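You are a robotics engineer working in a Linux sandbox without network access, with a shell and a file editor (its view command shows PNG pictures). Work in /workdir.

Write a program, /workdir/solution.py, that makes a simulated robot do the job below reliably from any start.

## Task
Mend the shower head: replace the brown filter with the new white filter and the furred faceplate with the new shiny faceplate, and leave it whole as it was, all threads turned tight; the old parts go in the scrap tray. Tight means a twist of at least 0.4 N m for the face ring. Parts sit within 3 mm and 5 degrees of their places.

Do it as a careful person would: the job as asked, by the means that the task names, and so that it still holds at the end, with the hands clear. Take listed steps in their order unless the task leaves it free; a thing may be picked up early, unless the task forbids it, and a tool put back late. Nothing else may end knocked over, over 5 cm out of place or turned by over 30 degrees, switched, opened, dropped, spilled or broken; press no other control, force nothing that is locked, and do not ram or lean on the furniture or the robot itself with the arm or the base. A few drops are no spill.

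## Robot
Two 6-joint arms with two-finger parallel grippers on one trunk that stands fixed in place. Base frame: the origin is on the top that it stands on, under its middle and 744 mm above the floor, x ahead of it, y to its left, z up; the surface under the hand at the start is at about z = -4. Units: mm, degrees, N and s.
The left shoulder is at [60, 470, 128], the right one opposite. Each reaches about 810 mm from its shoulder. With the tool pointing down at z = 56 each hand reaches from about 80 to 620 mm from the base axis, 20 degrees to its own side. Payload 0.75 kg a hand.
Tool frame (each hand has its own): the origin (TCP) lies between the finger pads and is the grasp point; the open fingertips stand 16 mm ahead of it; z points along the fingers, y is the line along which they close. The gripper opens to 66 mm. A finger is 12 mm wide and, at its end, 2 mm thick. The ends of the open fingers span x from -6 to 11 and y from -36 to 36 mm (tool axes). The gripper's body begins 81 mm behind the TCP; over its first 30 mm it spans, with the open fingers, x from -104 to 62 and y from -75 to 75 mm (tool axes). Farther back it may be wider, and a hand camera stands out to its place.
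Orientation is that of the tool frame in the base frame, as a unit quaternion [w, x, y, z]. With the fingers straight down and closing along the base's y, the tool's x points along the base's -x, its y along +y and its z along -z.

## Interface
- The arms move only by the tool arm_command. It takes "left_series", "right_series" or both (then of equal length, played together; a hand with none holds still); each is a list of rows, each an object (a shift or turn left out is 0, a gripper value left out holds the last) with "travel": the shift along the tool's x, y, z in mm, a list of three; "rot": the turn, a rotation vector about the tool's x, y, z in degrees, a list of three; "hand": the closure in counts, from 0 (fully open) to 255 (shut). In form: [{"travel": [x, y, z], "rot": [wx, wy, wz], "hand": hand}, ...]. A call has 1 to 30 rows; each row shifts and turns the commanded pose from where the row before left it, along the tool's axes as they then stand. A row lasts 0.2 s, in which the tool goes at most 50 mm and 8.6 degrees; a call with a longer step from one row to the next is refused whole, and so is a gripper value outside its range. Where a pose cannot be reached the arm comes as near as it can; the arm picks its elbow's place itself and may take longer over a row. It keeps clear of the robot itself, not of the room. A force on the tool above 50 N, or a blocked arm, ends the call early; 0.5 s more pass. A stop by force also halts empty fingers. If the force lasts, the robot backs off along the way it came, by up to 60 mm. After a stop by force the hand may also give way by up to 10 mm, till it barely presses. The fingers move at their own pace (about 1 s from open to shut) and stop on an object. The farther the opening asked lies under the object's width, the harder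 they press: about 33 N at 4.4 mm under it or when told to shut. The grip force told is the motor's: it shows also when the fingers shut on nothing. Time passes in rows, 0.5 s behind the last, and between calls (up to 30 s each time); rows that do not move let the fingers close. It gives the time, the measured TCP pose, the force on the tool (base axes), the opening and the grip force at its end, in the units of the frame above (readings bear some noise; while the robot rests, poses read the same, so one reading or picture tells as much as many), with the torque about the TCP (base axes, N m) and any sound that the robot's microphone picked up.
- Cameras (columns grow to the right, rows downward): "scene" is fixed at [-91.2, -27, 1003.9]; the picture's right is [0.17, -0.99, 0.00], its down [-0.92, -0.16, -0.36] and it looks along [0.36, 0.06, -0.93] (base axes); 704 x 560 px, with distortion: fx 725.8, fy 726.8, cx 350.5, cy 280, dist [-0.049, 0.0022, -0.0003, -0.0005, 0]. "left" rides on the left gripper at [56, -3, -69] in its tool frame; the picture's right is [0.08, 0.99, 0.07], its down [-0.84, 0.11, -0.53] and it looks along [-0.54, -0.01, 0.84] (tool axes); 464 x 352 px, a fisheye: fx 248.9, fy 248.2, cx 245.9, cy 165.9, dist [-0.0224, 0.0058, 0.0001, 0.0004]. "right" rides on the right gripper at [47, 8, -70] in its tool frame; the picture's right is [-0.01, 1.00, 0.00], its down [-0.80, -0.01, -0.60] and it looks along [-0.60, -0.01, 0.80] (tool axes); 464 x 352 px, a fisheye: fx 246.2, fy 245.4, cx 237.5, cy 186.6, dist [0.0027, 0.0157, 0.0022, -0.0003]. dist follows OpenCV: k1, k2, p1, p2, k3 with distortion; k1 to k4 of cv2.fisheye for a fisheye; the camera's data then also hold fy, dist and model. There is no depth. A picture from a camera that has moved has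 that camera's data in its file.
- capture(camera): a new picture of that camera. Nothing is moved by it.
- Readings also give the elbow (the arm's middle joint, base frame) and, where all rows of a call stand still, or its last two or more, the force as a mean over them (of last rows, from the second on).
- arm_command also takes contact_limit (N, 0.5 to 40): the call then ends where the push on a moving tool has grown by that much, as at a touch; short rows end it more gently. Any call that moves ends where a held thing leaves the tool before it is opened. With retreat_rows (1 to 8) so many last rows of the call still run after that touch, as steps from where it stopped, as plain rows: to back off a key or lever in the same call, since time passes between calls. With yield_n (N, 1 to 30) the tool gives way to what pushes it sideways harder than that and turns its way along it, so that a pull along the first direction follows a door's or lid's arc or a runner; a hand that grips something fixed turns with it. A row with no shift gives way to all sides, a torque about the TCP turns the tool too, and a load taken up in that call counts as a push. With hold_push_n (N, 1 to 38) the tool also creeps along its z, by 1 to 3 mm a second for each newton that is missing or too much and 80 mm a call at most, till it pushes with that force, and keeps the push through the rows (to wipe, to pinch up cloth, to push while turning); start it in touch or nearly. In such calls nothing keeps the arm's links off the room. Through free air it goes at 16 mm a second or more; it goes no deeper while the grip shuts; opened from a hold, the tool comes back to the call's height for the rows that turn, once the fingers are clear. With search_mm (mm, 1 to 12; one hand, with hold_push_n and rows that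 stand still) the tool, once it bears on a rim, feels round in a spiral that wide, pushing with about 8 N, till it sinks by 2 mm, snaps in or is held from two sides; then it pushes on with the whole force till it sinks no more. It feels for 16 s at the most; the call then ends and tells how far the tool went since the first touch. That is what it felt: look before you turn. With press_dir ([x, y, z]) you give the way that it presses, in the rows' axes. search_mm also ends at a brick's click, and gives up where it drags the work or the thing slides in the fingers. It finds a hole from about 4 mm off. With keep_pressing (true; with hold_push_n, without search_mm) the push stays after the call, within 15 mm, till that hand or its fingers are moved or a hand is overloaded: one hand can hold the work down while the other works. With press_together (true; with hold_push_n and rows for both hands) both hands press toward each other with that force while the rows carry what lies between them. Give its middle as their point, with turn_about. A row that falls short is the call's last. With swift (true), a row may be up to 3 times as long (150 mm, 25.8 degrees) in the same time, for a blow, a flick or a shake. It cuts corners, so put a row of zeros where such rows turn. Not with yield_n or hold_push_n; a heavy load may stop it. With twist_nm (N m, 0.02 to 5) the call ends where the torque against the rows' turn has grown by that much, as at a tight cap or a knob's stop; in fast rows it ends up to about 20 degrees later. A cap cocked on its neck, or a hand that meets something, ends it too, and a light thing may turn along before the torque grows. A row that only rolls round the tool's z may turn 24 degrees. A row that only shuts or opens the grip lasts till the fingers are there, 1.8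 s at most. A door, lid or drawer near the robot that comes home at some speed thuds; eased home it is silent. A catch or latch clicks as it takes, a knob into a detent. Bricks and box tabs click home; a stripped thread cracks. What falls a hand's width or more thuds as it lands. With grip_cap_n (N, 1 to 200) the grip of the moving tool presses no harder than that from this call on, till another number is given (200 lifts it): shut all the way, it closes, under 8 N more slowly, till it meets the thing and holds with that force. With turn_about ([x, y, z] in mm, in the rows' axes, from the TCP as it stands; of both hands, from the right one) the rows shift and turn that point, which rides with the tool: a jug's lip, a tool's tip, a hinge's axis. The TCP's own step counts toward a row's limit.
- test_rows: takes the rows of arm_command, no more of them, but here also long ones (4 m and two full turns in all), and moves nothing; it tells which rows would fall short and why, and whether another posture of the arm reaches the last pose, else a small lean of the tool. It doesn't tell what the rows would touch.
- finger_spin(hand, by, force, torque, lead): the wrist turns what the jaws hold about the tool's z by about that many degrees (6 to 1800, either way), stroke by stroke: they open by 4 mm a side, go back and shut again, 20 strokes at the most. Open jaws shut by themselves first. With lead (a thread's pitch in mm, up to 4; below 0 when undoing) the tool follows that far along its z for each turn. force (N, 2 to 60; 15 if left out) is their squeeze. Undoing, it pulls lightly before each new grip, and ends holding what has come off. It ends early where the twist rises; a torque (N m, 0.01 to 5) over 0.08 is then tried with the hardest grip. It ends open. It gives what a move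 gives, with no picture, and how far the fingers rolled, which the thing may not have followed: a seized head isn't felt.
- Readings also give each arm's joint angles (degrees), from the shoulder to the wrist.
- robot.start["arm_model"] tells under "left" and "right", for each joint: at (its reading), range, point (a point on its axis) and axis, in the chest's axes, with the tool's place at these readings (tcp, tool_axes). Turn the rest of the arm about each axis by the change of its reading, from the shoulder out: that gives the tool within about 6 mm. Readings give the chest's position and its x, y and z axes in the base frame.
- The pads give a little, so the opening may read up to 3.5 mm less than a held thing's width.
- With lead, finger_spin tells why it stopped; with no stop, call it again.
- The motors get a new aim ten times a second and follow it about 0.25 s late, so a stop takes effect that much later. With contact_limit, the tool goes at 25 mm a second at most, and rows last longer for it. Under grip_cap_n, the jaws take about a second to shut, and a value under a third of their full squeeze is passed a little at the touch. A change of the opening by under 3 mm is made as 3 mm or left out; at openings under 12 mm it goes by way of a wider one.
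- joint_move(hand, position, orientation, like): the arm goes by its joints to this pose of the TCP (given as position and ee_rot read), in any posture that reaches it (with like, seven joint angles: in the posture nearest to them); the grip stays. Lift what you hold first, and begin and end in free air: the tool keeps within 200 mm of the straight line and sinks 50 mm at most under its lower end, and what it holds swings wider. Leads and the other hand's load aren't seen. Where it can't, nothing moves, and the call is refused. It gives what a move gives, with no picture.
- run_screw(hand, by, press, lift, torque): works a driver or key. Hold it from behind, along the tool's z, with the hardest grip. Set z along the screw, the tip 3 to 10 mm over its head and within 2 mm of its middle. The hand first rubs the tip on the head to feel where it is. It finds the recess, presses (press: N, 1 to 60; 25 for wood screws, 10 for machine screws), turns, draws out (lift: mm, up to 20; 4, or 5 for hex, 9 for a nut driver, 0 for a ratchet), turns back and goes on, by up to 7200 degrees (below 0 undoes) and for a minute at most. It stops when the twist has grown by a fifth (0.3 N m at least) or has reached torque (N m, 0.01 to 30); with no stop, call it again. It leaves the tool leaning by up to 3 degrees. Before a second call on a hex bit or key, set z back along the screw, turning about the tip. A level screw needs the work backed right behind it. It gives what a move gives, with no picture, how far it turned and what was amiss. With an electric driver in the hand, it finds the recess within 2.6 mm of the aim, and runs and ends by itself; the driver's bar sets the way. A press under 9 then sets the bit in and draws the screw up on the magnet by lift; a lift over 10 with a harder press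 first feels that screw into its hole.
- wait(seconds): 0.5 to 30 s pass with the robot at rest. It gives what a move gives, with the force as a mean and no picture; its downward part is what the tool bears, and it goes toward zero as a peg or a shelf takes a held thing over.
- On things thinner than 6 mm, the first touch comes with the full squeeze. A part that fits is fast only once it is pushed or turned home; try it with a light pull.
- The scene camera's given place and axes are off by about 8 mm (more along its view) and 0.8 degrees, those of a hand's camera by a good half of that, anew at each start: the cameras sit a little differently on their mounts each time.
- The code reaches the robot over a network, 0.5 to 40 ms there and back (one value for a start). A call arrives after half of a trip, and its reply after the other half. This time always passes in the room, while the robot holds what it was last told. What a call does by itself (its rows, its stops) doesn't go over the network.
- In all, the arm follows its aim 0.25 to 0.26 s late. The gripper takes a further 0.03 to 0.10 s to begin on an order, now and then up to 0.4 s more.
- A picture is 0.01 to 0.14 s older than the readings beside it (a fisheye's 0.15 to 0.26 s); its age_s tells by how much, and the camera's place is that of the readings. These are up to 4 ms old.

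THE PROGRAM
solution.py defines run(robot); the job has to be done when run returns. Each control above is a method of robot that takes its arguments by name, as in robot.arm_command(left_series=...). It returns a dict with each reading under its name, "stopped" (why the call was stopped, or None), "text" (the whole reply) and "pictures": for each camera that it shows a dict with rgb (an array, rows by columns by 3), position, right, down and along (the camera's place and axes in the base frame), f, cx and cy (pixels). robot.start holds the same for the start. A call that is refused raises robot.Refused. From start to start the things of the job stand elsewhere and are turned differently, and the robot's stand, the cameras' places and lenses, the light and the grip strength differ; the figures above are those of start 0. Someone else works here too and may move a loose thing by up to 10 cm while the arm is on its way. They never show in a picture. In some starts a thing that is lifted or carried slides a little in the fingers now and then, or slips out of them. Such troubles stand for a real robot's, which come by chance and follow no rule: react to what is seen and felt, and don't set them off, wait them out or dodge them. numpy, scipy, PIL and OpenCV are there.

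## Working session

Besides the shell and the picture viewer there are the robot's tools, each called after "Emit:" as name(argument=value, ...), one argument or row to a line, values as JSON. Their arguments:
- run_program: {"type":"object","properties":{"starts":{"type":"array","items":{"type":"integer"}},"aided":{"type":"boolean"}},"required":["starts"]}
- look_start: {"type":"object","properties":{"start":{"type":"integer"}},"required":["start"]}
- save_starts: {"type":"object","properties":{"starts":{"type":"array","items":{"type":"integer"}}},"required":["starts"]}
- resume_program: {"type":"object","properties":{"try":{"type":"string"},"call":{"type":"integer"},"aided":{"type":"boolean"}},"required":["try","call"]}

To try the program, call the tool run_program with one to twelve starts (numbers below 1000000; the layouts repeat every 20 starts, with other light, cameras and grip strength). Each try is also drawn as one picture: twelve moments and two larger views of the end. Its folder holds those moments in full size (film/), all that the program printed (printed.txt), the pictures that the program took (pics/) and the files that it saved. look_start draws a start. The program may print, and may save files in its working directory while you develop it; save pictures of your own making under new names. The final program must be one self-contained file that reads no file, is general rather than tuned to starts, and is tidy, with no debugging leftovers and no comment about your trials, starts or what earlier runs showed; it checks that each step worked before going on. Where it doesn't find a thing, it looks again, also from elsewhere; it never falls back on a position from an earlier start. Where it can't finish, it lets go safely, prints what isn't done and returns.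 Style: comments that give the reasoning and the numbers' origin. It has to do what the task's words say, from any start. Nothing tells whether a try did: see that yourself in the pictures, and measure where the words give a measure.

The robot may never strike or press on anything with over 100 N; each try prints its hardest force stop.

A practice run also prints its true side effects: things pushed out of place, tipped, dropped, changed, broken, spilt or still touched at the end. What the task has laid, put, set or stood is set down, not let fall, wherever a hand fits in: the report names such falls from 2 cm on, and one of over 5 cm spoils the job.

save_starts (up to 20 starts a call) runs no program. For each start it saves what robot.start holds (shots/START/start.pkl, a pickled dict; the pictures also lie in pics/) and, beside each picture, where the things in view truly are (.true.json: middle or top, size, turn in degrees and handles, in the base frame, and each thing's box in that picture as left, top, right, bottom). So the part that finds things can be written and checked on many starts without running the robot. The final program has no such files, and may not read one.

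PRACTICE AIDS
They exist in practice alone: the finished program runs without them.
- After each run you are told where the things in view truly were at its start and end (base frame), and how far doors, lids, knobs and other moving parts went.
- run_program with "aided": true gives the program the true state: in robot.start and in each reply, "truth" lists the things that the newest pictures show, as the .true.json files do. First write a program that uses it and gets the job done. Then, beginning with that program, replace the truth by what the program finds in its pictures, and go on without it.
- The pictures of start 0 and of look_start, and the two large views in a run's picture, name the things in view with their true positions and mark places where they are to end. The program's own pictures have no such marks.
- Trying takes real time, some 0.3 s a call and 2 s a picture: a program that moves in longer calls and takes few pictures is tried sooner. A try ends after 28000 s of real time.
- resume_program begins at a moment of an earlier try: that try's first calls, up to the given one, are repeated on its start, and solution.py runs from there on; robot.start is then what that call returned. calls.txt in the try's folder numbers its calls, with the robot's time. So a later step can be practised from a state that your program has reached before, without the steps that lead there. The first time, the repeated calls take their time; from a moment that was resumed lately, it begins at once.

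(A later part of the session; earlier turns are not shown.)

```bash
cd /workdir; sed -n 400,492p src/p2.py; sed -n 470,520p src/p4.py; cat dev/t_leaf.py; cat dev/t_leaf2.py; cat dev/e19.py dev/e18.py dev/e5.py
```

```text
OLD_PLATE = Shape(Drum(24.5, 0, 2.5, "cream"), Drum(20.7, 2.5, 20, "cream"))
NEW_PLATE = Perforated(Drum(24.6, 0, 2.5, "any"), Drum(20.8, 2.5, 20, "any"), Bore(18.5, 0, 0, 1, "any"), enough=0.87)
NEW_FILTER = Shape(Drum(16.55, 0, 3, "blue"), Drum(16.2, 3, 42.3), Drum(16.55, 42.3, 54.3, "blue"))
OLD_FILTER = Shape(Drum(16.7, 0, 54.3, "brown"), enough=0.45)
# Heights over the top: the body's rim, on which the faceplate lies, and the undersides of the seated ring and filter.
RIM, RING_SEAT, FILTER_SEAT = 93.65, 84.55, 53.5
OLD_HEAD = STAND.under(RING, RING_SEAT).under(Shape(Drum(20.8, 6.9, 20, "cream")), RIM)


# ======== Rough search in plan views of the top

CELL = 2.5
GRID = np.stack(np.meshgrid(np.arange(-90, 620, CELL), np.arange(-520, 520, CELL), [0], indexing="ij"), -1)[:, :, 0]
# Where a loose part is looked for: the top within the arms' reach, without their feet and the camera mast's.
WORKTOP = ((np.abs(GRID[..., 0] - 230) < 260) & (np.abs(GRID[..., 1]) < 480) & (norm(GRID, axis=2) > 65)
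           & (np.hypot(GRID[..., 0] - 60, np.abs(GRID[..., 1]) - 470) > 100))
# How much of a part's area has its tone: when it is in plain view, and at the least when it is half hidden.
PLAIN, FAINT = 0.4, 0.14


def disc_mean(view, outer, inner=-1):
    """Mean of a plan view over a disc or a ring about each cell."""
    distance = CELL * norm(np.mgrid[-24:25, -24:25], axis=0)
    kernel = ((distance <= outer) & (distance > inner)).astype(np.float32)
    mean = cv2.filter2D(view.astype(np.float32), -1, kernel / kernel.sum(), borderType=cv2.BORDER_CONSTANT)
    return np.maximum(mean, 0)


def peaks(score, least):
    """Up to four places with the best scores, a part's width apart."""
    found = []
    while score.max() > least and len(found) < 4:
        found.append(GRID[np.unravel_index(score.argmax(), score.shape)])
        DBG(score.max())
        score = score * (norm(GRID - found[-1], axis=2) > 50)
    return found


def largest_patch(mask):
    labels, count = ndimage.label(ndimage.binary_opening(mask, iterations=2))
    return labels == 1 + np.bincount(labels.ravel(), minlength=2)[1:].argmax()


def spot_heads(picture, table):
    """Places with a cream face in a black ring over a navy plate, each at its own height."""
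    cream, black, navy = (picture.plan_view(picture.tones[tone], table + z)
                          for tone, z in (("cream", 113), ("black", 98), ("navy", 8)))
    score = disc_mean(cream, 16) * disc_mean(black, 29, 22) * disc_mean(navy, 60, 30) * (norm(GRID, axis=2) > 90)
    return [spot + UP * table for spot in peaks(score, 0.04)]


def red_cells(picture, table):
    """The tray's footprint: red at the heights of both its floor and its rim, whatever the slant of the view."""
    return np.all([picture.plan_view(picture.tones["red"], table + z) > 0.5 for z in (6, 28)], axis=0)


def spot_tray(picture, table):
    """The tray's pose (x along its length) and its half length and width, or None."""
    cells = GRID[largest_patch(red_cells(picture, table))]
    if len(cells) < 1000:  # a third of the tray
        return None
    centre, (length, width), yaw = cv2.minAreaRect(cells[:, :2].astype(np.float32))
    return frame(rot(UP * (yaw + 90 * (width > length))), [*centre, table]), np.sort([length, width])[::-1] / 2


def spot_leaflet(picture, table):
    """A cloud of points on the leaflet that stands behind the work, or None. It is known as printed white paper."""
    red, green, blue = (picture.plan_view(picture.colour[..., i], table) for i in range(3))
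    printed = (disc_mean(picture.plan_view(picture.tones["speckled"], table), 55) > 0.13) & (GRID[..., 0] > 280)
    white = np.percentile((red * printed)[GRID[..., 0] > 350], 98)
    paper = printed & (np.minimum(red, 1.08 * green) > max(0.85 * white, 1.15)) & (blue < 1.03 * red)
    paper = ndimage.binary_closing(ndimage.binary_opening(paper), iterations=3)
    labels = ndimage.label(paper)[0]
    cells = GRID[paper & (np.bincount(labels.ravel())[labels] > 450)]
    if len(cells) < 1000:
        return None

    def at_front(yaw):
        depth = cells @ rot(UP * yaw)[:, 0]
        return (depth < depth.min() + 15).sum()

    # Only its near edge truly lies on the top. From there it leans back over its base by 0.72 mm for each mm of height.
    axes = rot(UP * max(range(-40, 41), key=at_front))
    depth, across, _ = (cells @ axes).T
    # Go back along the lines of sight to where they meet the paper. Its lower part gives its ends.
    eye = (picture.pose[:3, 3] - UP * table) @ axes
    back = (depth - depth.min()) / (depth - eye[0] + 0.72 * eye[2])
    foot = (across + back * (eye[1] - across))[back * eye[2] < 100]
    # It is up to 455 mm wide. What is not seen of that, and 15 mm for the camera's error, may be at either end.
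    margin = max(15, 470 - np.ptp(foot))
    return apply(frame(axes, UP * table), [[depth.min() + 0.72 * rise, y, z] for rise in range(0, 300, 10)
                                           for y in np.arange(foot.min() - margin, foot.max() + margin, 10)
                                           for z in (0, rise)])
        """Find the tray, then measure it with a free hand, with its length across the picture so that it all shows."""
        for picture in self.overviews():
            if self.note_tray(spot_tray(picture, self.table)):
                middle = self.tray[:3, 3]
                arm = self.by_nearness(middle)[0]
                if arm.load:
                    return
                turn = (bearing(self.tray[:3, 0]) - bearing(middle - arm.shoulder)) % 180 - 90
                # A point in the upper half of the picture, clear of the fingers.
                ahead = apply(arm.mount, [0, -115, 335])
                self.travel(arm, arm.stance(middle, 0, turn) @ shift(-ahead))
                if self.note_tray(spot_tray(arm.look(), self.table)):
                    return
        raise Trouble("the scrap tray is nowhere to be seen")

    def find_head(self):
        for picture in self.overviews():
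            for spot in spot_heads(picture, self.table)[:1]:
                self.head.pose, self.sightings = shift(spot), []
                arm = self.by_nearness(spot)[0]
                self.travel(arm, arm.stance(spot + UP * 220))
                if self.sight_head(arm):
                    return
        raise Trouble("the shower head is nowhere to be seen")

    def survey(self):
        """Calibrate both arms and find all things. The loose ones are looked for again when their turn comes."""
        # The arm that is less stretched out goes aside first.
        for arm in sorted(self.arms, key=lambda arm: norm(arm.told[:3, 3] - arm.shoulder)):
            arm.regain_command()
            arm.grip(66)
            self.park(arm)
        for arm in self.arms:
            self.find_camera(arm)
        self.find_head()
        for arm in self.by_nearness(self.head.pose[:3, 3]):
            self.calibrate(arm)
        for part in (self.ring, self.old_plate, self.old_filter):
            part.pose = self.seat(part)
        # The head's place is now well known, so it shows the scene camera's error.
        picture = next(self.overviews())
        for spot in spot_heads(picture, self.table)[:1]:
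            if norm(spot - self.head.pose[:3, 3]) < 60:
                self.scene_error += spot - self.head.pose[:3, 3]
        picture = self.scene()
        picture.blind |= picture.shadow(apply(self.head.pose, drum_cloud(28, 0, 114) * self.size))
        leaflet = spot_leaflet(picture, self.table)
        self.leaflet = self.leaflet if leaflet is None else leaflet
        self.find_tray()
        for part in (self.new_filter, self.new_plate):
            part.pose = self.search(part)
exec(open('/workdir/dev/lib.py').read())
seen=set()
for d in sorted(glob.glob('/workdir/runs/0[4-7]*'),reverse=True):
    run=os.path.basename(d); s=int(run.split('start')[1])
    st=sorted(int(f[6:-4]) for f in os.listdir(d) if f.startswith('state_'))
    if s in seen or len(st)<2 or st[0]: continue
    try: B=bench(run,st[1])
    except Exception as e: continue
    t=[t for t in B.robot.start.get('truth') or [] if t['name']=='leaflet']
    if not t: continue
    seen.add(s); t=t[0]
    L=apply(inv(frame(rot(UP*(t['yaw']+90)),t['centre'])),B.leaflet)
    if not len(L): print(run,'none'); continue
    foot=L[B.leaflet[:,2]<B.leaflet[:,2].min()+1]
    ends=[foot[foot[:,1]*k>(foot[:,1]*k).max()-40][:,0].min()+t['size'][1]/2 for k in (-1,1)]
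    print(run,t['centre'],t['yaw'],t['size'],'spare right %.0f left %.0f'%(-L[:,1].min()-t['size'][0]/2,L[:,1].max()-t['size'][0]/2),'front',np.round(ends),flush=True)
exec(open('/workdir/dev/lib.py').read())
import json
T={}
for s in range(20):
    for f in glob.glob(f'/workdir/shots/{s}/pics/*.true.json'):
        j=json.load(open(f))
        for t in (j if isinstance(j,list) else j.get('things') or j.get('truth')): T[s,t['name']]=t
seen=set(); rows=[]
for d in sorted(glob.glob('/workdir/runs/0[4-7]*'),reverse=True):
    s=int(d.split('start')[1]); sc=sorted(glob.glob(d+'/pics/*scene.png'))
    if s in seen or len(sc)<5 or not 55<int(os.path.basename(sc[2])[:3])<90 or (s%20,'leaflet') not in T: continue
    seen.add(s); f=sc[3][:-4]
    data=json.load(open(f+'.json')); data['rgb']=cv2.imread(f+'.png')[...,::-1]; p=Picture(data)
    t=T[s%20,'leaflet']; table=t['centre'][2]-t['size'][2]/2; head=np.r_[T[s%20,'face ring']['centre'][:2],table]
    for spot in spot_heads(p,table)[:1]:
        if norm(spot-head)<60: p.pose[:3,3]-=spot-head
    p.blind|=p.shadow(drum_cloud(28,0,114)+head); C=spot_leaflet(p,table)
    if C is None: print(s,'none'); continue
    L=apply(inv(frame(rot(UP*(t['yaw']+90)),t['centre'])),C); foot=L[C[:,2]<C[:,2].min()+1]
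    F=L[:2*len(L)//60:2]
    rows.append((s,-F[:,1].min()-t['size'][0]/2,F[:,1].max()-t['size'][0]/2,*(F[[0,-1],0]+t['size'][1]/2)))
R=np.array(rows); print(len(R)); print(np.percentile(R[:,1:],[0,5,50,95,100],axis=0).round())
print(R[(R[:,1:3].min(1)<0)|(np.abs(R[:,3:]).max(1)>22)|(R[:,1:3].max(1)>110)].round())
def main(robot):
    B = Repair(robot); B.attempt('find the things', B.survey); part = B.new_plate
    for lean in (60, 0, -40, 75, 30, 70):
        def drop():
            B.stand_up(part)
            spot = np.array([250, -230, B.table]) if norm(B.new_filter.pose[:2, 3] - [250, -230]) > 110 else B.free_spots(B.right, part)[12]
            arm, tool = B.fetch(part, shift(spot), arms=[B.right])
            B.travel(arm, arm.stance(spot + UP * 150, 0, 80))
            arm.glide(arm.forward(arm.within_reach(arm.stance(spot + UP * 150, lean, 80))))
            arm.load = None; arm.grip(66); arm.glide(arm.stance(spot + UP * 170, 0, 80))
        if not B.attempt('drop', drop): break
        B.park(B.right); TRUE('shiny')
        if not B.attempt('stand up', lambda: B.stand_up(part)): break
        B.park(B.right); TRUE('shiny')
    LOG('END')
import copy
def main(robot):
    B = Repair(robot); B.attempt('survey', B.survey)
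    for overview in B.overviews():
        for part in (B.new_plate, B.ring, B.new_filter, B.old_plate, B.old_filter):
            twin = copy.copy(part); twin.pose = None
            for rough in B.spots(overview, twin, PLAIN):
                LOG('candidate', part.name, rough)
                try:
                    pose = B.inspect(twin, rough)
                    if pose is not None: print('FALSE', part.name, pose[:3, 3].round(), part.pose[:3, 3].round())
                except Exception as t:
                    print('TROUBLE', part.name, rough, t); LOG('TROUBLE', t); B.recover()
    LOG('END')
def main(robot):
    Repair(robot).mend(); LOG('END')
```

```bash
cd /workdir; cat src/p0.py; sed -n 1,470p src/p4.py
```

```text
"""Mend the shower head: new filter, new faceplate, face ring tight, old parts in the scrap tray.

The head stands face up in the socket of a stand that is screwed to the top. The socket keeps it from turning, but not
from lifting. The filter is a friction fit in the body, the faceplate lies loose over the filter's end, and the face
ring screws down on the faceplate's flange.

The parts fit within about a millimetre, while the arms' readings are off by several. So everything is steered by the
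hand cameras: models of the parts are fitted to the edges in their pictures, and the stand serves as the target by
which both arms are calibrated.

Units are mm, degrees, N and N m. A pose is a 4 x 4 matrix, in the base frame unless its name says otherwise.
"""
from contextlib import suppress
from itertools import product
from typing import NamedTuple

import cv2
import numpy as np
from scipy import ndimage
from scipy.optimize import least_squares
from scipy.spatial import cKDTree
from scipy.spatial.transform import Rotation

inv = np.linalg.inv
norm = np.linalg.norm
UP = np.array([0.0, 0.0, 1.0])
FINGERS_DOWN = np.diag([-1.0, 1.0, -1.0])


# ======== Geometry


def rot(vector):
    """Rotation matrix of a rotation vector in degrees."""
    return cv2.Rodrigues(np.radians(np.asarray(vector, float)))[0]


def rotvec(matrix):
    """Rotation vector, in degrees, of a rotation matrix."""
    return np.degrees(Rotation.from_matrix(matrix).as_rotvec())


def frame(axes=np.eye(3), origin=(0, 0, 0)):
    pose = np.eye(4)
    pose[:3, :3], pose[:3, 3] = axes, origin
    return pose


def shift(vector):
    return frame(origin=vector)


def nudge(six):
    """Pose of a shift and a rotation vector."""
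    return frame(rot(six[3:6]), six[:3])


def apply(pose, points):
    return np.asarray(points, float) @ pose[:3, :3].T + pose[:3, 3]


def apart(goal, pose):
    """Shift and turn, in base axes, that lead from pose to goal."""
    return np.r_[goal[:3, 3] - pose[:3, 3], rotvec(goal[:3, :3] @ pose[:3, :3].T)]


def unit(vector):
    return vector / (norm(vector, axis=-1, keepdims=True) + 1e-12)


def bearing(vector):
    """Direction of a vector as seen from above."""
    return np.degrees(np.arctan2(vector[1], vector[0]))


def tilt(pose):
    """Angle between a pose's z and the vertical."""
    return np.degrees(np.arccos(np.clip(pose[2, 2], -1, 1)))


def eased(count):
    """Shares of a way in so many steps, slow at both ends."""
    return (1 - np.cos(np.pi * np.arange(1, count + 1) / count)) / 2


# ======== The work place


class Bench:
    """What is known of where things are, how it is found out, and how the hands get about among them."""

    def __init__(self, robot):
        self.robot = robot
        self.left, self.right = self.arms = [Arm(robot, side) for side in ("left", "right")]
        self.head = Part("shower head", STAND, "navy", 50, 72)
        # The ring is held by its upper half: held lower, it clings to a finger when they open.
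        self.ring = Part("face ring", RING, "black", 56.9, 7, RING_SEAT, 29.2, 8.5, 8)
        self.old_plate = Part("furred faceplate", OLD_PLATE, "cream", 41.6, 8, RIM, 14.2, 1.5, 10, 12)
        self.new_plate = Part("shiny faceplate", NEW_PLATE, "speckled", 41.6, 8, RIM, 14.2, 1.5, 10, 12)
        self.old_filter = Part("brown filter", OLD_FILTER, "brown", 34, 45, FILTER_SEAT, 40.2, 27, 27)
        self.new_filter = Part("white filter", NEW_FILTER, "blue", 34, 44, FILTER_SEAT, 40.2, 27, 48)
        self.parts = [self.head, self.ring, self.old_plate, self.new_plate, self.old_filter, self.new_filter]
        self.size = 1.0  # the things' scale against their models
        self.sightings = []  # of the head, for the calibration
        self.scene_error = np.zeros(3)  # by how much the scene camera misplaces things
        self.leaflet = self.tray_walls = np.zeros((0, 3))
        self.tray = self.tray_half = None

    @property
    def table(self):
        """Height of the top: as given, till the stand's foot has been measured."""
        return -4.0 if self.head.pose is None else self.head.pose[2, 3]

    def seat(self, part):
        """A part's pose when it is in its place on the head."""
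        return self.head.pose @ shift(UP * part.seat * self.size)

    def middle(self, part, pose):
        return apply(pose, UP * part.shape.height * self.size / 2)

    def resting(self, part, spot, turns=0, heading=0.0):
        """Pose of a part that rests with its middle over spot, so many quarter turns from upright."""
        pose = frame(rot(UP * heading) @ rot([0, 90 * turns + part.cant * (turns == 1), 0]))
        lowest = apply(pose, part.cloud * self.size)[:, 2].min()
        return shift(spot - [*self.middle(part, pose)[:2], lowest]) @ pose

    def over_head(self, pose):
        return norm(pose[:2, 3] - self.head.pose[:2, 3]) < 30

    def in_tray(self, point):
        return (np.abs(apply(inv(self.tray), point)[:2]) < self.tray_half).all()

    def by_nearness(self, position):
        return sorted(self.arms, key=lambda arm: norm(arm.shoulder - position))

    def cloud(self, parts, feet=True):
        """Points on the fixed obstacles and on these parts."""
        return np.vstack([MAST, self.leaflet, self.tray_walls] + [ARM_FEET] * feet
                         + [apply(part.pose, part.cloud * self.size) for part in parts if part.pose is not None])

    # ---- Moving about

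    def travel(self, arm, goal, alone=True):
        """Bring the hand over goal, high above all things. Unless told otherwise, the other arm makes way first."""
        if alone:
            self.park(self.left if arm is self.right else self.right)
        # The head is 114 mm tall; the fingertips, or what hangs below them, pass 24 mm over it.
        cruise = self.table + (114 + (arm.load.tips if arm.load else 0)) * self.size + 40
        room, hand = cKDTree(self.cloud([])), hand_cloud(arm.width)
        if arm.load:
            hand = np.vstack([hand, apply(arm.load.in_hand, arm.load.cloud * self.size)])

        def over(pose, height):
            return arm.within_reach(shift(UP * max(height - pose[2, 3], 0)) @ pose)

        def clear(height):
            way = np.linspace(over(arm.pose, height) if arm.pose[2, 3] < height - 8 else arm.q, over(goal, height), 20)
            gaps = [room.query(apply(arm.forward(q), hand), distance_upper_bound=30)[0].min() for q in way]
            if min(gaps) < 30: LOG('  way', height, np.array(gaps)[[0, -1]], min(gaps))  # dev
            return min(gaps) > min(20, gaps[0] - 5, gaps[-1] - 5)

        # The leaflet is taller. Where the way comes within 20 mm of it, and nearer than at its ends, go higher.
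        height = next(filter(clear, cruise + np.array([0, 50, 100])), cruise + 150)
        if arm.pose[2, 3] < height - 8:
            arm.glide(arm.forward(over(arm.pose, height)), step=15)
        q = over(goal, height)
        if norm(apart(arm.forward(q), arm.pose)) > 9:
            arm.swing(q)
        if height > max(cruise, goal[2, 3]):
            arm.glide(arm.forward(over(goal, cruise)), step=15)

    def park(self, arm):
        """Take the hand to its own side, out of the scene camera's view of the work."""
        rest = arm.stance(np.array([290, arm.shoulder[1] * 0.85, 240]))
        if norm(apart(rest, arm.pose)) > 25:
            self.travel(arm, rest, alone=False)

    def grasp(self, arm, part, pose, lean, turn):
        """The tool's pose for holding a part that has this pose."""
        if quarters(pose):
            # With the middle of the pads, 5 mm from their ends, so that the hand can lean without meeting the top.
            return arm.stance(apply(pose, UP * part.waist * self.size), lean, turn) @ shift([-2, 0, -11])
        point = apply(pose, UP * part.tips * self.size)
        if part is self.head:
            return arm.stance(point, lean, turn) @ shift([0, 0, -6])
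        # A leaning hand keeps the lower corner of its fingertips (x from -6 to 11) at about the same height, and is
        # set over so that the pads still lie across the part's axis.
        slope = np.sin(np.radians(lean))
        corner = max(11 * slope, -6 * slope) - 8 * slope ** 2
        return arm.stance(point + UP * corner, lean, turn) @ shift([-8 * slope, 0, -16])

    def span(self, part, in_hand):
        """A part's greatest width along the line in which the fingers close."""
        return (part.shape.height if abs(in_hand[1, 2]) > 0.7 else 2 * part.radius) * self.size

    def opening(self, part, in_hand):
        """An opening that leaves 9 mm on each side of a part, as far as the gripper allows."""
        return min(66, self.span(part, in_hand) + 18)

    def rise(self, part):
        """How far a part rises off its seat till it is clear."""
        return part.overlap * self.size + 6

    def room(self, part, pose, *more):
        """The obstacles to a hand that holds a part at this pose. On the head, the head itself is none."""
        others = [other for other in self.parts if other is not part and other.pose is not None
                  and not (self.over_head(pose) and self.over_head(other.pose))]
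        return cKDTree(np.vstack([self.cloud(others), *more]))

    def best_grasp(self, arm, part, pose, lean, *more, by_ends=False):
        """Cost and tool pose of the best way to hold a part at this pose with this lean; (inf, None) if there is none.

        Turning the wrist costs, and so does coming near to things. The clouds' points are about 10 mm apart, so a gap
        of 8 mm between them may be a touch. A part that lies aslant is taken across its axis, or by its ends.
        """
        room, hand = self.room(part, pose, *more), None
        turns = sorted(range(-160, 161, 10), key=abs)
        if aslant(pose):
            along = (bearing(pose[:3, 2]) - bearing(apply(pose, UP * part.waist) - arm.shoulder) + 90 * by_ends) % 180
            turns = along, along - 180
        best = np.inf, None
        for turn in turns:
            effort = abs(turn) / 15 * (1 + abs(lean) / 20)
            if effort < best[0]:
                tool = self.grasp(arm, part, pose, lean, turn)
                hand = hand_cloud(self.opening(part, inv(tool) @ pose)) if hand is None else hand
                ends = tool, shift(UP * self.rise(part)) @ tool
                gap = min(room.query(apply(end, hand), distance_upper_bound=23)[0].min() for end in ends)
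                cost = effort + max(0, 23 - gap) ** 2 / 4
                if gap > 8 and cost < best[0] and all(arm.solve(end) is not None for end in ends):
                    best = cost, tool
        return best

    def plan(self, part, target, arms=None, leans=(0, 10, 20, -15, 30, -30, 40)):
        """The arm, and its tool's poses at both ends, for carrying a part to target; or None.

        The hand leans alike at both ends, so the part is not tipped. Upright hands are preferred.
        """
        best = np.inf, None
        long_and_lying = part.long and quarters(part.pose) == 1
        for by_ends, lean, arm in product({False, long_and_lying}, leans, arms or self.by_nearness(target[:3, 3])):
            effort = abs(lean) / 3 + (lean / 10) ** 2 + 15 * by_ends
            if effort < best[0]:
                (take_cost, take), (give_cost, give) = (self.best_grasp(arm, part, pose, lean, by_ends=by_ends)
                                                        for pose in (part.pose, target))
                if effort + take_cost + give_cost < best[0]:
                    best = effort + take_cost + give_cost, (arm, take, give)
        if best[1]: LOG('plan', part.name, best[0], best[1][0].side, 180 - tilt(best[1][1]))  # dev
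        return best[1]

    def free_spots(self, arm, part):
        """Places to put a part down, the best first: with 85 mm of room for the hand, and near the head."""
        room, spots = cKDTree(self.cloud([other for other in self.parts if other is not part])), []
        for x in range(100, 400, 20):
            for y in range(-400, 401, 20):
                spot = np.array([x, y, self.table])
                gap = min(room.query(spot + UP * 15)[0], room.query(spot + UP * 110)[0] - 20)
                if not self.in_tray(spot) and 230 < norm(spot - arm.shoulder) < 540:
                    way = norm(spot - self.head.pose[:3, 3]) + 0.3 * norm(spot - arm.shoulder)
                    spots.append((way + 10 * max(0, 85 - gap), x, y))
        return [np.array([x, y, self.table]) for _, x, y in sorted(spots)]

    # ---- Calibration

    def find_camera(self, arm):
        """Find where the camera sits on its hand, from the fingertips. Before a dark ground, try from elsewhere."""
        for turn in (30, -30, -60, 0):
            picture = arm.look()
            picture.blind[3:-3, 3:-3] = 0
            seen = fit(picture, Fingers(arm.width), arm.pose, 1, [4, 4, 4, 0.25, 0.25, 0.25], reach=30)
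            LOG('fingers', arm.side, seen.share, apart(seen.pose, arm.pose)[:3]); KEEP('fingers')
            if seen.share > 0.75:
                arm.mount = inv(seen.pose) @ picture.pose
                return
            self.travel(arm, arm.stance(arm.pose[:3, 3] * [1, 1, 0], -10, turn))
        raise Trouble(f"the {arm.side} hand's camera does not make out its fingers")

    def adjust(self):
        """Fit the joints' offsets, the cameras' slants, the head's pose and the things' size to all sightings.

        Each miss is divided by what is to be expected of it, and a stray sighting gets little weight. A camera is
        slanted about the fingertips, whose place in its picture is known.
        """
        def unpack(x):
            mounts = [shift(UP * 16) @ frame(rot([*slant, 0])) @ shift(UP * -16) @ arm.mount
                      for arm, slant in zip(self.arms, x[17:].reshape(2, 2))]
            return x[:12].reshape(2, 6), mounts, frame(rot(UP * x[15]), x[12:15]), x[16] / 100

        def misses(x):
            biases, mounts, head, size = unpack(x)
            rows = []
            for arm, motors, seen in self.sightings:
                i = self.arms.index(arm)
                tool = arm.forward(motors + biases[i])
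                by_sight = head @ inv(mounts[i] @ frame(seen[:3, :3], seen[:3, 3] * size))
                miss = apart(by_sight, tool) / [0.5, 0.5, 0.5, 0.15, 0.15, 0.2]
                rows += [miss / (1 + miss @ miss / 24) ** 0.25, (tool - arm.forward(motors))[:3, 3] / 20]
            priors = [(biases / [2, 1.5, 1.5, 4, 4, 4]).ravel(), [(size - 1) / 0.05], x[17:] / 0.15]
            return np.concatenate(rows + priors)

        x = np.r_[self.left.bias, self.right.bias, self.head.pose[:3, 3], bearing(self.head.pose[:3, 0]),
                  100 * self.size, np.zeros(4)]
        biases, mounts, self.head.pose, self.size = unpack(least_squares(misses, x, max_nfev=6).x)
        for arm, bias, mount in zip(self.arms, biases, mounts):
            arm.bias, arm.mount = bias, mount

    def sight_head(self, arm):
        """Look for the whole head in a new picture and add it to the calibration; tells whether it was seen."""
        picture = arm.look()
        guesses = [self.head.pose] + [frame(rot(UP * yaw), spot) for spot in spot_heads(picture, self.table)[:2]
                                      for yaw in sorted(range(-84, 97, 12), key=abs)]
        best = Sighting(self.head.pose, 0, 0)
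        for guess in guesses:
            seen = fit(picture, OLD_HEAD, guess, self.size, [20, 20, 20, 4, 4, 6], reach=30)
            if seen.count > 80 and seen.share > best.share:
                best = seen
                KEEP('head')
            if best.share > 0.85:
                break
        if best.share < 0.7:
            return False
        if not self.sightings:
            self.head.pose = frame(rot(UP * bearing(best.pose[:3, 0])), best.pose[:3, 3])
        relative = inv(picture.pose) @ best.pose
        self.sightings.append((arm, arm.motors, frame(relative[:3, :3], relative[:3, 3] / self.size)))
        self.adjust()
        return True

    def calibrate(self, arm):
        """Look at the head from nine poses that between them move all of the arm's joints."""
        good = 0
        views = [(200, 20, 0, 0, 0), (175, 70, 50, 0, 0), (175, 70, -50, 0, 0), (165, 0, 0, 15, 0), (160, 0, 0, 0, 150),
                 (160, 0, 0, 0, 75), (160, 0, 0, 0, -75), (160, 0, 0, 0, -150), (150, 0, 0, 0, 0)]
        for height, back, side, lean, turn in views:
            foot = self.head.pose[:3, 3]
            out = unit((foot - arm.shoulder) * [1, 1, 0])
            view = foot + UP * height * self.size - back * out + side * np.cross(UP, out)
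            self.travel(arm, arm.stance(view, lean, turn))
            good += self.sight_head(arm)
        LOG('calib', good, arm.bias, self.head.pose[:3, 3], '%.3f' % self.size)
        if good < 5:
            raise Trouble(f"the {arm.side} hand's camera does not make out the shower head")

    # ---- Looking

    def scene(self):
        picture = Picture(self.robot.capture(camera="scene")["pictures"]["scene"])
        picture.pose[:3, 3] -= self.scene_error
        return picture

    def overviews(self):
        """Pictures in which to search: the scene camera's, then the hands', which cover all of the top twice.

        A hand's camera looks outward. To see round the foot of its own arm, the hand has to lean back.
        """
        for arm in self.arms:
            self.park(arm)
        yield self.scene()
        for x, y, lean in ((280, 300, 0), (190, 310, -20), (300, 130, 0), (190, 130, 0), (290, 0, 0), (190, 0, 0),
                           (70, 270, -20), (260, 420, -20)):
            for arm in self.arms[::-1]:
                self.travel(arm, arm.stance(np.array([x, y * np.sign(arm.shoulder[1]), 280]), lean))
                yield arm.look()

    def look(self, arm):
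        """A picture from a hand.

        Over the head, the stand shows how far the arm's calibration is off in this posture and with this load, and
        that is put right.
        """
        picture = arm.look()
        if self.over_head(arm.pose):
            spread = 1, 1, 0.7, 0.15, 0.15, 0.5
            seen = fit(picture, STAND, self.head.pose, self.size, spread, 5, self.cover(self.head))
            offset = apply(self.head.pose, UP * RIM) - apply(seen.pose, UP * RIM)
            if norm(offset) > 0.9 and seen.share > 0.7: LOG('   stand', seen.share, seen.count, offset); KEEP('stand')  # dev
            if seen.share > 0.75 and seen.count > 40:
                arm.correct(offset)
                picture.pose = arm.pose @ arm.mount
        return picture

    def cover(self, part):
        """Shapes and poses of all that may hide some of this part."""
        return ([(other.shape, other.pose) for other in self.parts if other is not part and other.pose is not None]
                + [(arm.load.shape, arm.pose @ arm.load.in_hand) for arm in self.arms if arm.load not in (None, part)])

    def sight(self, picture, part, guess, spread, reach, **options):
        """Fit a part to a picture. From a loose guess the outline can catch on wrong edges, so try around it too."""
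        if spread[0] > 5 and quarters(guess) == 1:
            # On its side, it may have rolled and swung round.
            spread = 8, 8, 5, 3, 3, 10
        cover = self.cover(part)
        seen = first = fit(picture, part.shape, guess, self.size, spread, reach, cover, **options)
        if spread[0] > 5 and first.share < 0.7:
            for offset in circle(7, 0, 8)[0] + apart(first.pose, guess)[:3] * [1, 1, 0]:
                other = fit(picture, part.shape, shift(offset) @ guess, self.size, spread, 5, cover, **options)
                if other.score > 1.15 * seen.score and other.share > seen.share:
                    seen = other
        return seen

    def see(self, picture, part, guesses, spread=(8, 8, 0.7, 0.3, 0.3, 0.1), reach=13, **options):
        """The pose of a part that should be near one of the guesses, the likeliest first; or None."""
        best = Sighting(None, 0, 0)
        for guess in guesses:
            seen = self.sight(picture, part, guess, spread, reach, **options)
            if part.matches(seen) and seen.score > 1.15 * best.score:
                best = seen
                LOG('  see', part.name, seen.share, seen.count, apart(seen.pose, guesses[0])); KEEP(part.name)
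                if guess is guesses[0] and seen.share > 0.7:
                    break
        if not best.count: LOG('  unseen', part.name, seen.share); KEEP('no ' + part.name)  # dev
        return best.pose

    def tint(self, picture, part, pose):
        """How much of its tone shows over the inner three quarters of a part at this pose."""
        pixels = picture.project(apply(pose, part.cloud * self.size))
        return sample(picture.tones[part.tone], [0.75 * pixels + 0.25 * pixels.mean(0)]).mean()

    def best_of(self, picture, part, guesses):
        """The best sighting from guesses at how a part lies, each with its spread and its doubt.

        The freer a guess, the more easily it fits by chance. Its doubt is taken off its share to make up for that.
        """
        best = Sighting(None, 0.38, 0)
        shares = []  # dev
        for guess, spread, doubt in guesses:
            if best.share < 0.75:
                seen = self.sight(picture, part, guess, spread, 20 if spread[0] > 5 else 13)
                shares.append((doubt, round(seen.share, 2)))  # dev
                # Far down on its seat, a part has no room to be cocked.
                deep = self.over_head(seen.pose) and apart(seen.pose, self.seat(part))[2] < part.overlap / 3
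                if aslant(guess) and (deep or not aslant(seen.pose)):
                    continue
                # Without its holes, the shiny faceplate fits edges of any colour, so its inside has to look like chrome.
                if part is self.new_plate and quarters(guess) and self.tint(picture, part, seen.pose) < PLAIN:
                    continue
                if part.matches(seen) and seen.count > 25 and seen.share - doubt > best.share:
                    best = seen._replace(share=seen.share - doubt)
                    KEEP(part.name)
        LOG('  recognised', part.name, np.array(list(dict(sorted(shares)).values())), best.count, best.count and (self.middle(part, best.pose).round(), round(tilt(best.pose))))
        return best

    def see_on_head(self, picture, part):
        """The pose of a part on the head, be it seated, proud or cocked; or None."""
        seat, top = self.seat(part), shift(UP * part.overlap * self.size) @ self.seat(part)
        guesses = [(shift(UP * z) @ seat, (3, 3, 4, 2, 2, 0.1), 0) for z in (0, 8, 16, 28, 40)]
        guesses += [(shift(UP * z) @ top @ frame(rot(axis)), (5, 5, 5, 10, 10, 0.1), 0.1)
                    for axis in circle(20, 0, 6)[0] for z in (-5, -15)]
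        pose = self.best_of(picture, part, guesses).pose
        if pose is None or isinstance(part.shape, Perforated):
            return pose
        # The body's bare rim has much the same outline as a part on it, so the colour has to agree as well.
        face = picture.project(apply(pose, circle(part.diameter / 2 - 4, part.shape.height, 24)[0] * self.size))
        tint = np.median(sample(picture.tones[part.tone], face[None]))
        LOG('  tint', part.name, float(tint))
        return pose if tint > 0.3 else None

    def spots(self, picture, part, least=FAINT):
        """Rough places where a part may lie: patches of its tone and size that belong to nothing known."""
        others = [other for other in self.parts if other is not part]
        # The arms' feet are black, so blue that shows against them is something that stands before them.
        known = picture.shadow(self.cloud(others, feet=part.tone != "blue"))
        view = picture.plan_view(picture.tones[part.tone] * (1 - known), self.table + 0.8 * part.shape.height)
        radius = part.diameter / 2
        score = disc_mean(view, radius) - 1.5 * disc_mean(view, radius + 30, radius + 16)
        return [spot + UP * self.table for spot in peaks(score * WORKTOP, least)]

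    def recognise(self, picture, part, spot):
        """See how a part lies near spot: upright, upside down, leaning on something, or on its side."""
        eye = picture.pose[:3, 3]
        ray = spot + UP * 0.8 * part.shape.height - eye
        flat, leaning = (8, 8, 1.5, 0.7, 0.7, 0.1), (8, 8, 4, 10, 10, 0.1)
        guesses = [(self.resting(part, spot, turns), flat, 0.015 * turns) for turns in (0, 2)]
        # Only a flat part stays leaning; a long one falls over.
        for pose, _, doubt in [] if part.long else guesses[:2]:
            guesses += [(frame(rot(axis), spot + UP * 10) @ shift(-spot) @ pose, leaning, doubt + 0.15)
                        for axis in circle(20, 0, 6)[0]]
        for heading in range(0, 360, 20):
            lying = self.resting(part, spot, 1, heading)
            mark = apply(lying, UP * part.mark * self.size)
            guesses.append((shift(eye + ray * (mark[2] - eye[2]) / ray[2] - mark) @ lying, flat, 0.18))
        return self.best_of(picture, part, guesses)

    def look_at(self, part, pose, side=0):
        """A picture from above a place where the part may be, or None where no hand gets there."""
        middle = self.middle(part, pose)
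        room, hand = cKDTree(self.cloud([] if self.over_head(pose) else self.parts)), hand_cloud(66)
        for lean, arm in product((0, -20, 20), self.by_nearness(middle)):
            for turn in sorted(range(-150, 151, 15), key=lambda turn: abs(turn - side)):
                if self.over_head(pose):
                    tool = arm.stance(middle + UP * (self.table + 160 * self.size - middle[2]), lean, turn)
                else:
                    # The part comes 160 mm below the camera, into the middle of its picture.
                    tool = arm.stance(middle, lean, turn) @ shift([70, 0, -160] - arm.mount[:3, 3])
                ends = tool, shift(UP * (self.table + 160 - tool[2, 3])) @ tool
                if all(arm.solve(end) is not None and room.query(apply(end, hand))[0].min() > 15 for end in ends):
                    arm.grip(66)
                    self.travel(arm, tool)
                    arm.glide(tool, step=15)
                    return self.look(arm)
        return None

    def inspect(self, part, rough):
        """The pose of a part near a rough place, from close by; or None.

        Unless it clearly stands upright, a second view from another side has to agree.
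        """
        earlier = []
        for side in (0, 90, -90):
            picture, seen = self.look_at(part, shift(rough), side), Sighting(None, 0, 0)
            for spot in self.spots(picture, part) + [rough] if picture else []:
                if norm(spot - rough) < 60 and seen.share < 0.7:
                    seen = max(seen, self.recognise(picture, part, spot), key=lambda sighting: sighting.share)
            if seen.pose is None:
                break
            middle, axis = self.middle(part, seen.pose), seen.pose[:3, 2]
            if (seen.share > 0.7 and tilt(seen.pose) < 5
                    or any(norm(middle - place) < 8 and axis @ direction > 0.9 for place, direction in earlier)):
                return seen.pose
            earlier.append((middle, axis))
            rough = np.r_[middle[:2], self.table]
        return None

    def search(self, part):
        """The pose of a part on the top. Faint signs of it are followed only when no view gives a plain one."""
        for least in (PLAIN, FAINT):
            for overview in self.overviews():
                for rough in self.spots(overview, part, least):
                    LOG('candidate', part.name, rough)
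                    pose = self.inspect(part, rough)
                    if pose is not None:
                        return pose
        raise Trouble(f"the {part.name} is nowhere to be seen")

    def find(self, part):
        """Unless a part's pose is known, look for it: on the head, then all over the top."""
        if part.pose is None:
            picture = self.look_at(part, self.seat(part))
            part.pose = picture and self.see_on_head(picture, part)
        if part.pose is None:
            part.pose = self.search(part)

    def note_tray(self, found):
        """Take over what spot_tray has found, if anything. The walls are 30 mm high."""
        if found:
            self.tray, self.tray_half = found
            box = box_cloud((*-self.tray_half, 0), (*self.tray_half, 30))
            self.tray_walls = apply(self.tray, box[(np.abs(box[:, :2]) == self.tray_half).any(1)])
            LOG('tray', self.tray[:2, 3], bearing(self.tray[:3, 0]), 2 * self.tray_half)
        return bool(found)

    def find_tray(self):
        """Find the tray, then measure it with a free hand, with its length across the picture so that it all shows."""
```

View /workdir/start0/pics/000_scene.png

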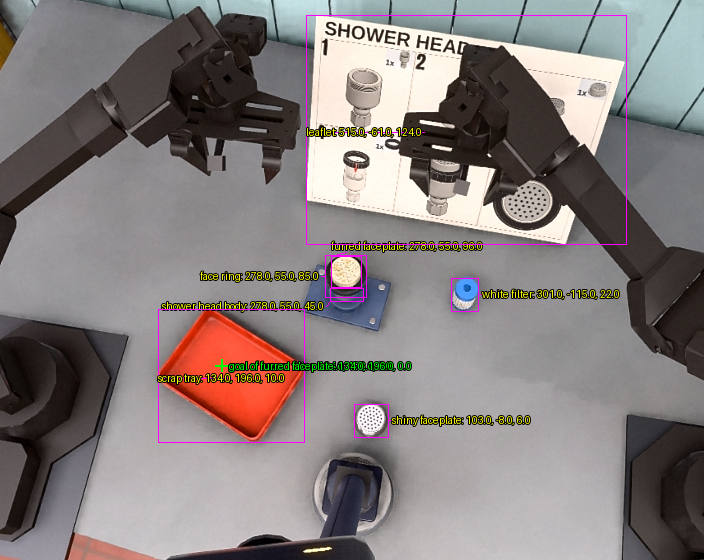

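```bash
cd /workdir; sed -n 1,140p src/p2.py; cat dev/logw.py dev/notrue.py dev/lib.py
```

```text
# ======== Pictures


def camera_pose(data):
    axes = np.transpose([data["right"], data["down"], data["along"]])
    return frame(Rotation.from_matrix(axes).as_matrix(), data["position"])


def sample(image, pixels, how=cv2.INTER_CUBIC):
    pixels = np.asarray(pixels, np.float32)
    return cv2.remap(image, pixels[..., 0], pixels[..., 1], how, borderMode=cv2.BORDER_REPLICATE)


def ramp(value, zero, one):
    """A soft threshold that is 0 at zero and 1 at one."""
    return np.clip((value - zero) / (one - zero), 0, 1)


# One finger in the tool's frame, with y counted from its pad, as measured in the hand cameras' pictures: the three
# sharp edges round its tip, and a polygon that covers all that the camera sees of it.
FINGER_EDGES = np.array([[[12.85, 13.9, -12], [7.3, 1.68, 16]],
                         [[7.3, 0.09, 16], [-2.55, 0.03, 16]],
                         [[-2.55, 0.03, 16], [-15.43, 3.6, -20]]])
FINGER_SHADOW = np.array([[22, 75, -40], [17, 25, -27], [14.5, 17.5, -20], [7.3, 1.7, 16], [7.3, 0, 16], [-2.6, 0, 16],
                          [-37, 9.5, -80], [-37, 75, -80]])


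class Picture:
    """A picture with its camera's pose and lens, and a map from 0 to 1 for each colour that matters (tones)."""

    def __init__(self, data):
        self.pose = camera_pose(data)
        self.focal = np.array([data["f"], data.get("fy", data["f"])])
        self.centre = np.array([data["cx"], data["cy"]])
        self.dist = np.r_[data.get("dist", []), np.zeros(5)]
        self.fisheye = data.get("model") == "fisheye"
        rgb = np.asarray(data["rgb"], np.float32)
        self.rgb = rgb  # dev
        # Pixels that tell nothing about the things: the border, and later the fingers.
        self.blind = np.ones(rgb.shape[:2], np.uint8)
        self.blind[3:-3, 3:-3] = 0
        # The top is grey and fills most of the view (of a hand camera, the upper half). Dividing by its colour takes
        # out brightness and colour cast, so the levels below are relative to the top, which is 1.
        some = rgb[:len(rgb) // 2 if self.fisheye else None].reshape(-1, 3)[::7]
        greyish = some[(some.min(1) > 50) & (some.max(1) < 225) & (np.ptp(some, axis=1) < 0.25 * some.max(1))]
        self.colour = rgb / (np.median(greyish, axis=0) if len(greyish) > 100 else np.float32(128))
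        red, green, blue = np.moveaxis(self.colour, 2, 0)
        self.light = self.colour.mean(2)
        bluish = (blue - red) / (blue + red + 0.2)
        reddish = (red - green) / (red + green + 0.2)
        # From 0 for red to 1 for yellow. A sheen makes a colour paler, but leaves this as it is.
        hue = (green - blue) / (np.abs(red - blue) + 0.02)
        # Each ramp runs from the colour of what is around a thing to the thing's own.
        self.tones = {
            "navy": ramp(bluish, 0, 0.2),
            "steel": ramp(bluish, 0.2, 0),
            "black": ramp(self.colour.max(2), 0.8, 0.4),
            "dark": ramp(self.colour.max(2), 1.0, 0.1),
            "cream": (ramp(red, 0.5, 1.3) + ramp(bluish, 0, -0.06)) / 2 * ramp(reddish, 0.16, 0.08),
            "blue": ramp(bluish, 0.15, 0.4) * ramp(blue, 0.4, 1.0),
            "red": ramp(reddish, 0.2, 0.35),
            "brown": ramp(bluish, -0.1, -0.35) * ramp(hue, 0.24, 0.36),
        }
        # Chrome has no colour of its own. It shows as colourless, not dark, and full of sharp changes of light.
        steep = ndimage.gaussian_gradient_magnitude(np.log(self.light + 0.2), 0.8)
        plain = ramp(np.abs(bluish), 0.2, 0.1) * ramp(np.abs(reddish), 0.2, 0.1)
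        self.tones["speckled"] = ramp(ndimage.maximum_filter(steep, 3), 0.025, 0.06) * plain * ramp(
            ndimage.median_filter(self.light, 5), 0.35, 0.55)

    def pixels(self, points):
        """Pixels of points given in the camera's frame (OpenCV's two lens models)."""
        x, y, z = np.moveaxis(np.asarray(points, float), -1, 0)
        k = self.dist
        if self.fisheye:
            radius = np.hypot(x, y) + 1e-9
            angle = np.arctan2(radius, z)
            a2 = np.minimum(angle, 1.5) ** 2
            gain = angle * (1 + a2 * (k[0] + a2 * (k[1] + a2 * (k[2] + a2 * k[3])))) / radius
            u, v = x * gain, y * gain
        else:
            x, y = x / np.maximum(z, 1e-3), y / np.maximum(z, 1e-3)
            r2 = np.minimum(x * x + y * y, 2)
            gain = 1 + r2 * (k[0] + r2 * (k[1] + r2 * k[4]))
            u = x * gain + 2 * k[2] * x * y + k[3] * (r2 + 2 * x * x)
            v = y * gain + k[2] * (r2 + 2 * y * y) + 2 * k[3] * x * y
        return np.stack([u, v], -1) * self.focal + self.centre

    def project(self, points):
        """Pixels of points given in the base frame."""
        return self.pixels(apply(inv(self.pose), points))

    def shows(self, pixels):
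        last = np.array(self.blind.shape[::-1]) - 1
        column, row = np.moveaxis(np.clip(pixels, 0, last).round().astype(int), -1, 0)
        return self.blind[row, column] == 0

    def plan_view(self, image, z):
        """An image of this camera, redrawn on GRID as if all that it shows lay at the height z."""
        pixels = self.project(GRID + UP * z)
        return sample(image, pixels, cv2.INTER_LINEAR) * self.shows(pixels)

    def shadow(self, cloud):
        """Mask of what a cloud of points, some 10 mm apart, covers."""
        mask = np.zeros(self.blind.shape, np.uint8)
        points = apply(inv(self.pose), cloud)
        points = points[points[:, 2] > 20]
        for (column, row), distance in zip(self.pixels(points), norm(points, axis=1)):
            cv2.circle(mask, (int(column), int(row)), int(9 * self.focal[0] / distance) + 1, 1, -1)
        return mask

    def mask_fingers(self, tool, width):
        """Mark the fingers as blind; tool is the tool's pose in the camera's frame."""
        for side in (-1, 1):
            corners = (FINGER_SHADOW + [0, width / 2, 0]) * [1, side, 1]
            border = np.vstack([np.linspace(a, b, 12) for a, b in zip(corners, np.roll(corners, -1, 0))])
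            polygon = self.pixels(apply(tool, border)).round().astype(np.int32)
            cv2.fillPoly(self.blind, [polygon], 1)
            cv2.polylines(self.blind, [polygon], True, 1, 7)

    def dark_spots(self, near, within, radius):
        """Centres of the dark spots of about this radius that lie within so many pixels of near."""
        depth = ndimage.gaussian_laplace(self.light, max(radius, 0.8)) * max(radius, 0.8) ** 2
        deepest = (depth == ndimage.maximum_filter(depth, 3)) & (depth > 0.06) & (self.blind == 0)
        row, column = np.nonzero(deepest)
        spots = np.c_[column, row].astype(float)
        # A parabola through three neighbours gives the fraction of a pixel.
        for axis, (down, right) in enumerate(((0, 1), (1, 0))):
            before, at, after = (depth[row + i * down, column + i * right] for i in (-1, 0, 1))
            spots[:, axis] += 0.5 * (before - after) / (before - 2 * at + after - 1e-9)
        return spots[norm(spots - near, axis=1) < within]

    def edges(self, pixels, normals, tones, reach):
        """Look along each outward normal for an edge within reach pixels. Gives the edges and which were found.

        Where the tone is known it has to fall off outward. That tells a thing's own edge from its shadow's.
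        """
        offsets = np.arange(-reach - 2, reach + 2.1, 0.5)
        lines = pixels[:, None] + normals[:, None] * offsets[:, None]

import pickle, os, traceback
np.set_printoptions(precision=2, suppress=True, linewidth=220)
_L = dict(lines=[], n=0, pics=[], robot=None)
def LOG(*a):
    _L['lines'].append('%d ' % _L['n'] + ' '.join(' '.join(('%.2f' % x if isinstance(x, float) else str(x)).split()) for x in a))
def DBG(v): _L.setdefault('dbg', []).append(v)
def DRAW(picture, points, targets, share, pose=None, size=1):
    _L['fit'] = (picture.pose.copy(), cv2.imencode('.png', picture.blind)[1], pose, size, share)
    _L['last'] = (picture, picture.project(points), targets, share)
def KEEP(tag=''):
    if 'last' not in _L: return
    picture, uv, targets, share = _L.pop('last'); z = 2; _L['pics'].append((_L['n'], tag, *_L['fit']))
    im = cv2.resize(picture.rgb[..., ::-1].astype(np.uint8), None, fx=z, fy=z, interpolation=cv2.INTER_CUBIC)
    cs, _ = cv2.findContours(cv2.resize(picture.blind, None, fx=z, fy=z), cv2.RETR_LIST, cv2.CHAIN_APPROX_SIMPLE); cv2.drawContours(im, cs, -1, (0, 160, 160), 1)
    for b in targets: cv2.circle(im, tuple(int(v) for v in (b + .5) * z), 1, (0, 0, 255), -1)
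    for a in uv: cv2.circle(im, tuple(int(v) for v in (a + .5) * z), 1, (0, 255, 0), -1)
    cv2.putText(im, '%s %.2f' % (tag, share), (5, 690), 0, 1, (0, 255, 255), 2)
    cv2.imwrite('fit_%04d_%s.jpg' % (_L['n'], tag.replace(' ', '_')), im, [1, 88])
class Logged:
    def __init__(s, robot):
        s._r, s.start, s.Refused, s.log = robot, robot.start, robot.Refused, [('start', {}, robot.start)]
        s.truth = {t['name']: t for t in robot.start.get('truth') or []}; _L['robot'] = s
    def __getattr__(s, name):
        def f(**kw):
            r = getattr(s._r, name)(**kw); _L['n'] += 1
            keep = dict(r)
            keep['pictures'] = {c: dict(p, rgb=cv2.imencode('.png', np.asarray(p['rgb']))[1]) for c, p in (r.get('pictures') or {}).items()}
            s.log.append((name, kw, keep))
            if name == 'capture': s.truth.update({t['name']: t for t in r.get('truth') or []})
            extra = {k: v for k, v in r.items() if v and not k.startswith(('left_', 'right_', 'chest', 'left joints', 'right joints')) and k not in ('text', 'clock', 'truth', 'pictures', 'taken', 'stops so far')}
            if extra: LOG('  !', name, r.get('clock'), extra)
            return r
        return f
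    def save(s):
        pickle.dump(_L['pics'], open('fits.pkl', 'wb')); pickle.dump(s.log, open('log.pkl', 'wb')); open('log.txt', 'w').write('\n'.join(_L['lines']) + '\n')
def TRUE(*names):
    r = _L['robot']
    if not r.truth: return
    r.capture(camera='scene')
    LOG('  truth', [(n, t['centre'], t['yaw'], t['tilt']) for n, t in r.truth.items() if any(m in n for m in names) and 'centre' in t])
def run(robot):
    robot = Logged(robot)
    try: main(robot)
    except BaseException:
        LOG(traceback.format_exc()); print("CRASH", traceback.format_exc().split("\n")[-2])
    finally: robot.save()
import base64, zlib
def CHECKPOINT(B, name):
    def plain(o, skip): return {k: v for k, v in vars(o).items() if k not in skip}
    st = dict(arms=[dict(plain(a, ('robot', 'reply', 'load')), load=a.load and B.parts.index(a.load)) for a in B.arms],
              parts=[dict(pose=p.pose, in_hand=p.in_hand) for p in B.parts], step=name,
              bench={k: getattr(B, k) for k in ('size', 'scene_error', 'leaflet', 'tray_walls', 'tray', 'tray_half')})
    open('state_%d.b64' % _L['n'], 'wb').write(base64.b64encode(zlib.compress(pickle.dumps(st)))); LOG('STEP', name)
def STEPS(steps):
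    return steps[[n for n, _ in steps].index(_L['step']):] if 'step' in _L else steps
def restore(robot):
    st = pickle.loads(zlib.decompress(base64.b64decode(STATE)))
    class Fake: start = pickle.loads(zlib.decompress(base64.b64decode(START)))
    B = Repair(Fake); B.robot = robot; vars(B).update(st['bench']); _L['step'] = st['step']
    for p, d in zip(B.parts, st['parts']): vars(p).update(d)
    r = robot.wait(seconds=0.5)
    for a, d in zip(B.arms, st['arms']): vars(a).update(d); a.robot = robot; a.load = a.load and B.parts[a.load]; a.read(r)
    return B
def RING_LIFT(self): return (self.ring_arm.pose @ self.ring.in_hand)[2, 3] - self.seat(self.ring)[2, 3]
def TRUE(*a): pass
import sys; sys.path.insert(0,'/workdir/dev')
import glob
for f in ('src/p0.py','src/p2.py','src/p1.py',*sorted(glob.glob('/workdir/src/p[3-9].py')),'dev/logw.py'):
    f=f if f[0]=='/' else '/workdir/'+f
    exec(compile(open(f).read(),f,'exec'))
from mont import mont
def load(run):
    log=pickle.load(open(run+'/log.pkl','rb'))
    return log
def pic(entry,cam=None):
    ps=entry[2]['pictures']; p=ps[cam] if cam else list(ps.values())[0]
    return Picture(dict(p,rgb=cv2.imdecode(p['rgb'],1)) if p['rgb'].ndim<3 else p)
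def bench(run,n):
    import base64,zlib
    class Fake: start=pickle.load(open('/workdir/runs/%s/log.pkl'%run,'rb'))[0][2]
    st=pickle.loads(zlib.decompress(base64.b64decode(open('/workdir/runs/%s/state_%d.b64'%(run,n)).read())))
    B=Repair(Fake); vars(B).update(st['bench'])
    for p,dd in zip(B.parts,st['parts']): vars(p).update(dd)
    for a,dd in zip(B.arms,st['arms']): vars(a).update(dd)
    return B
```

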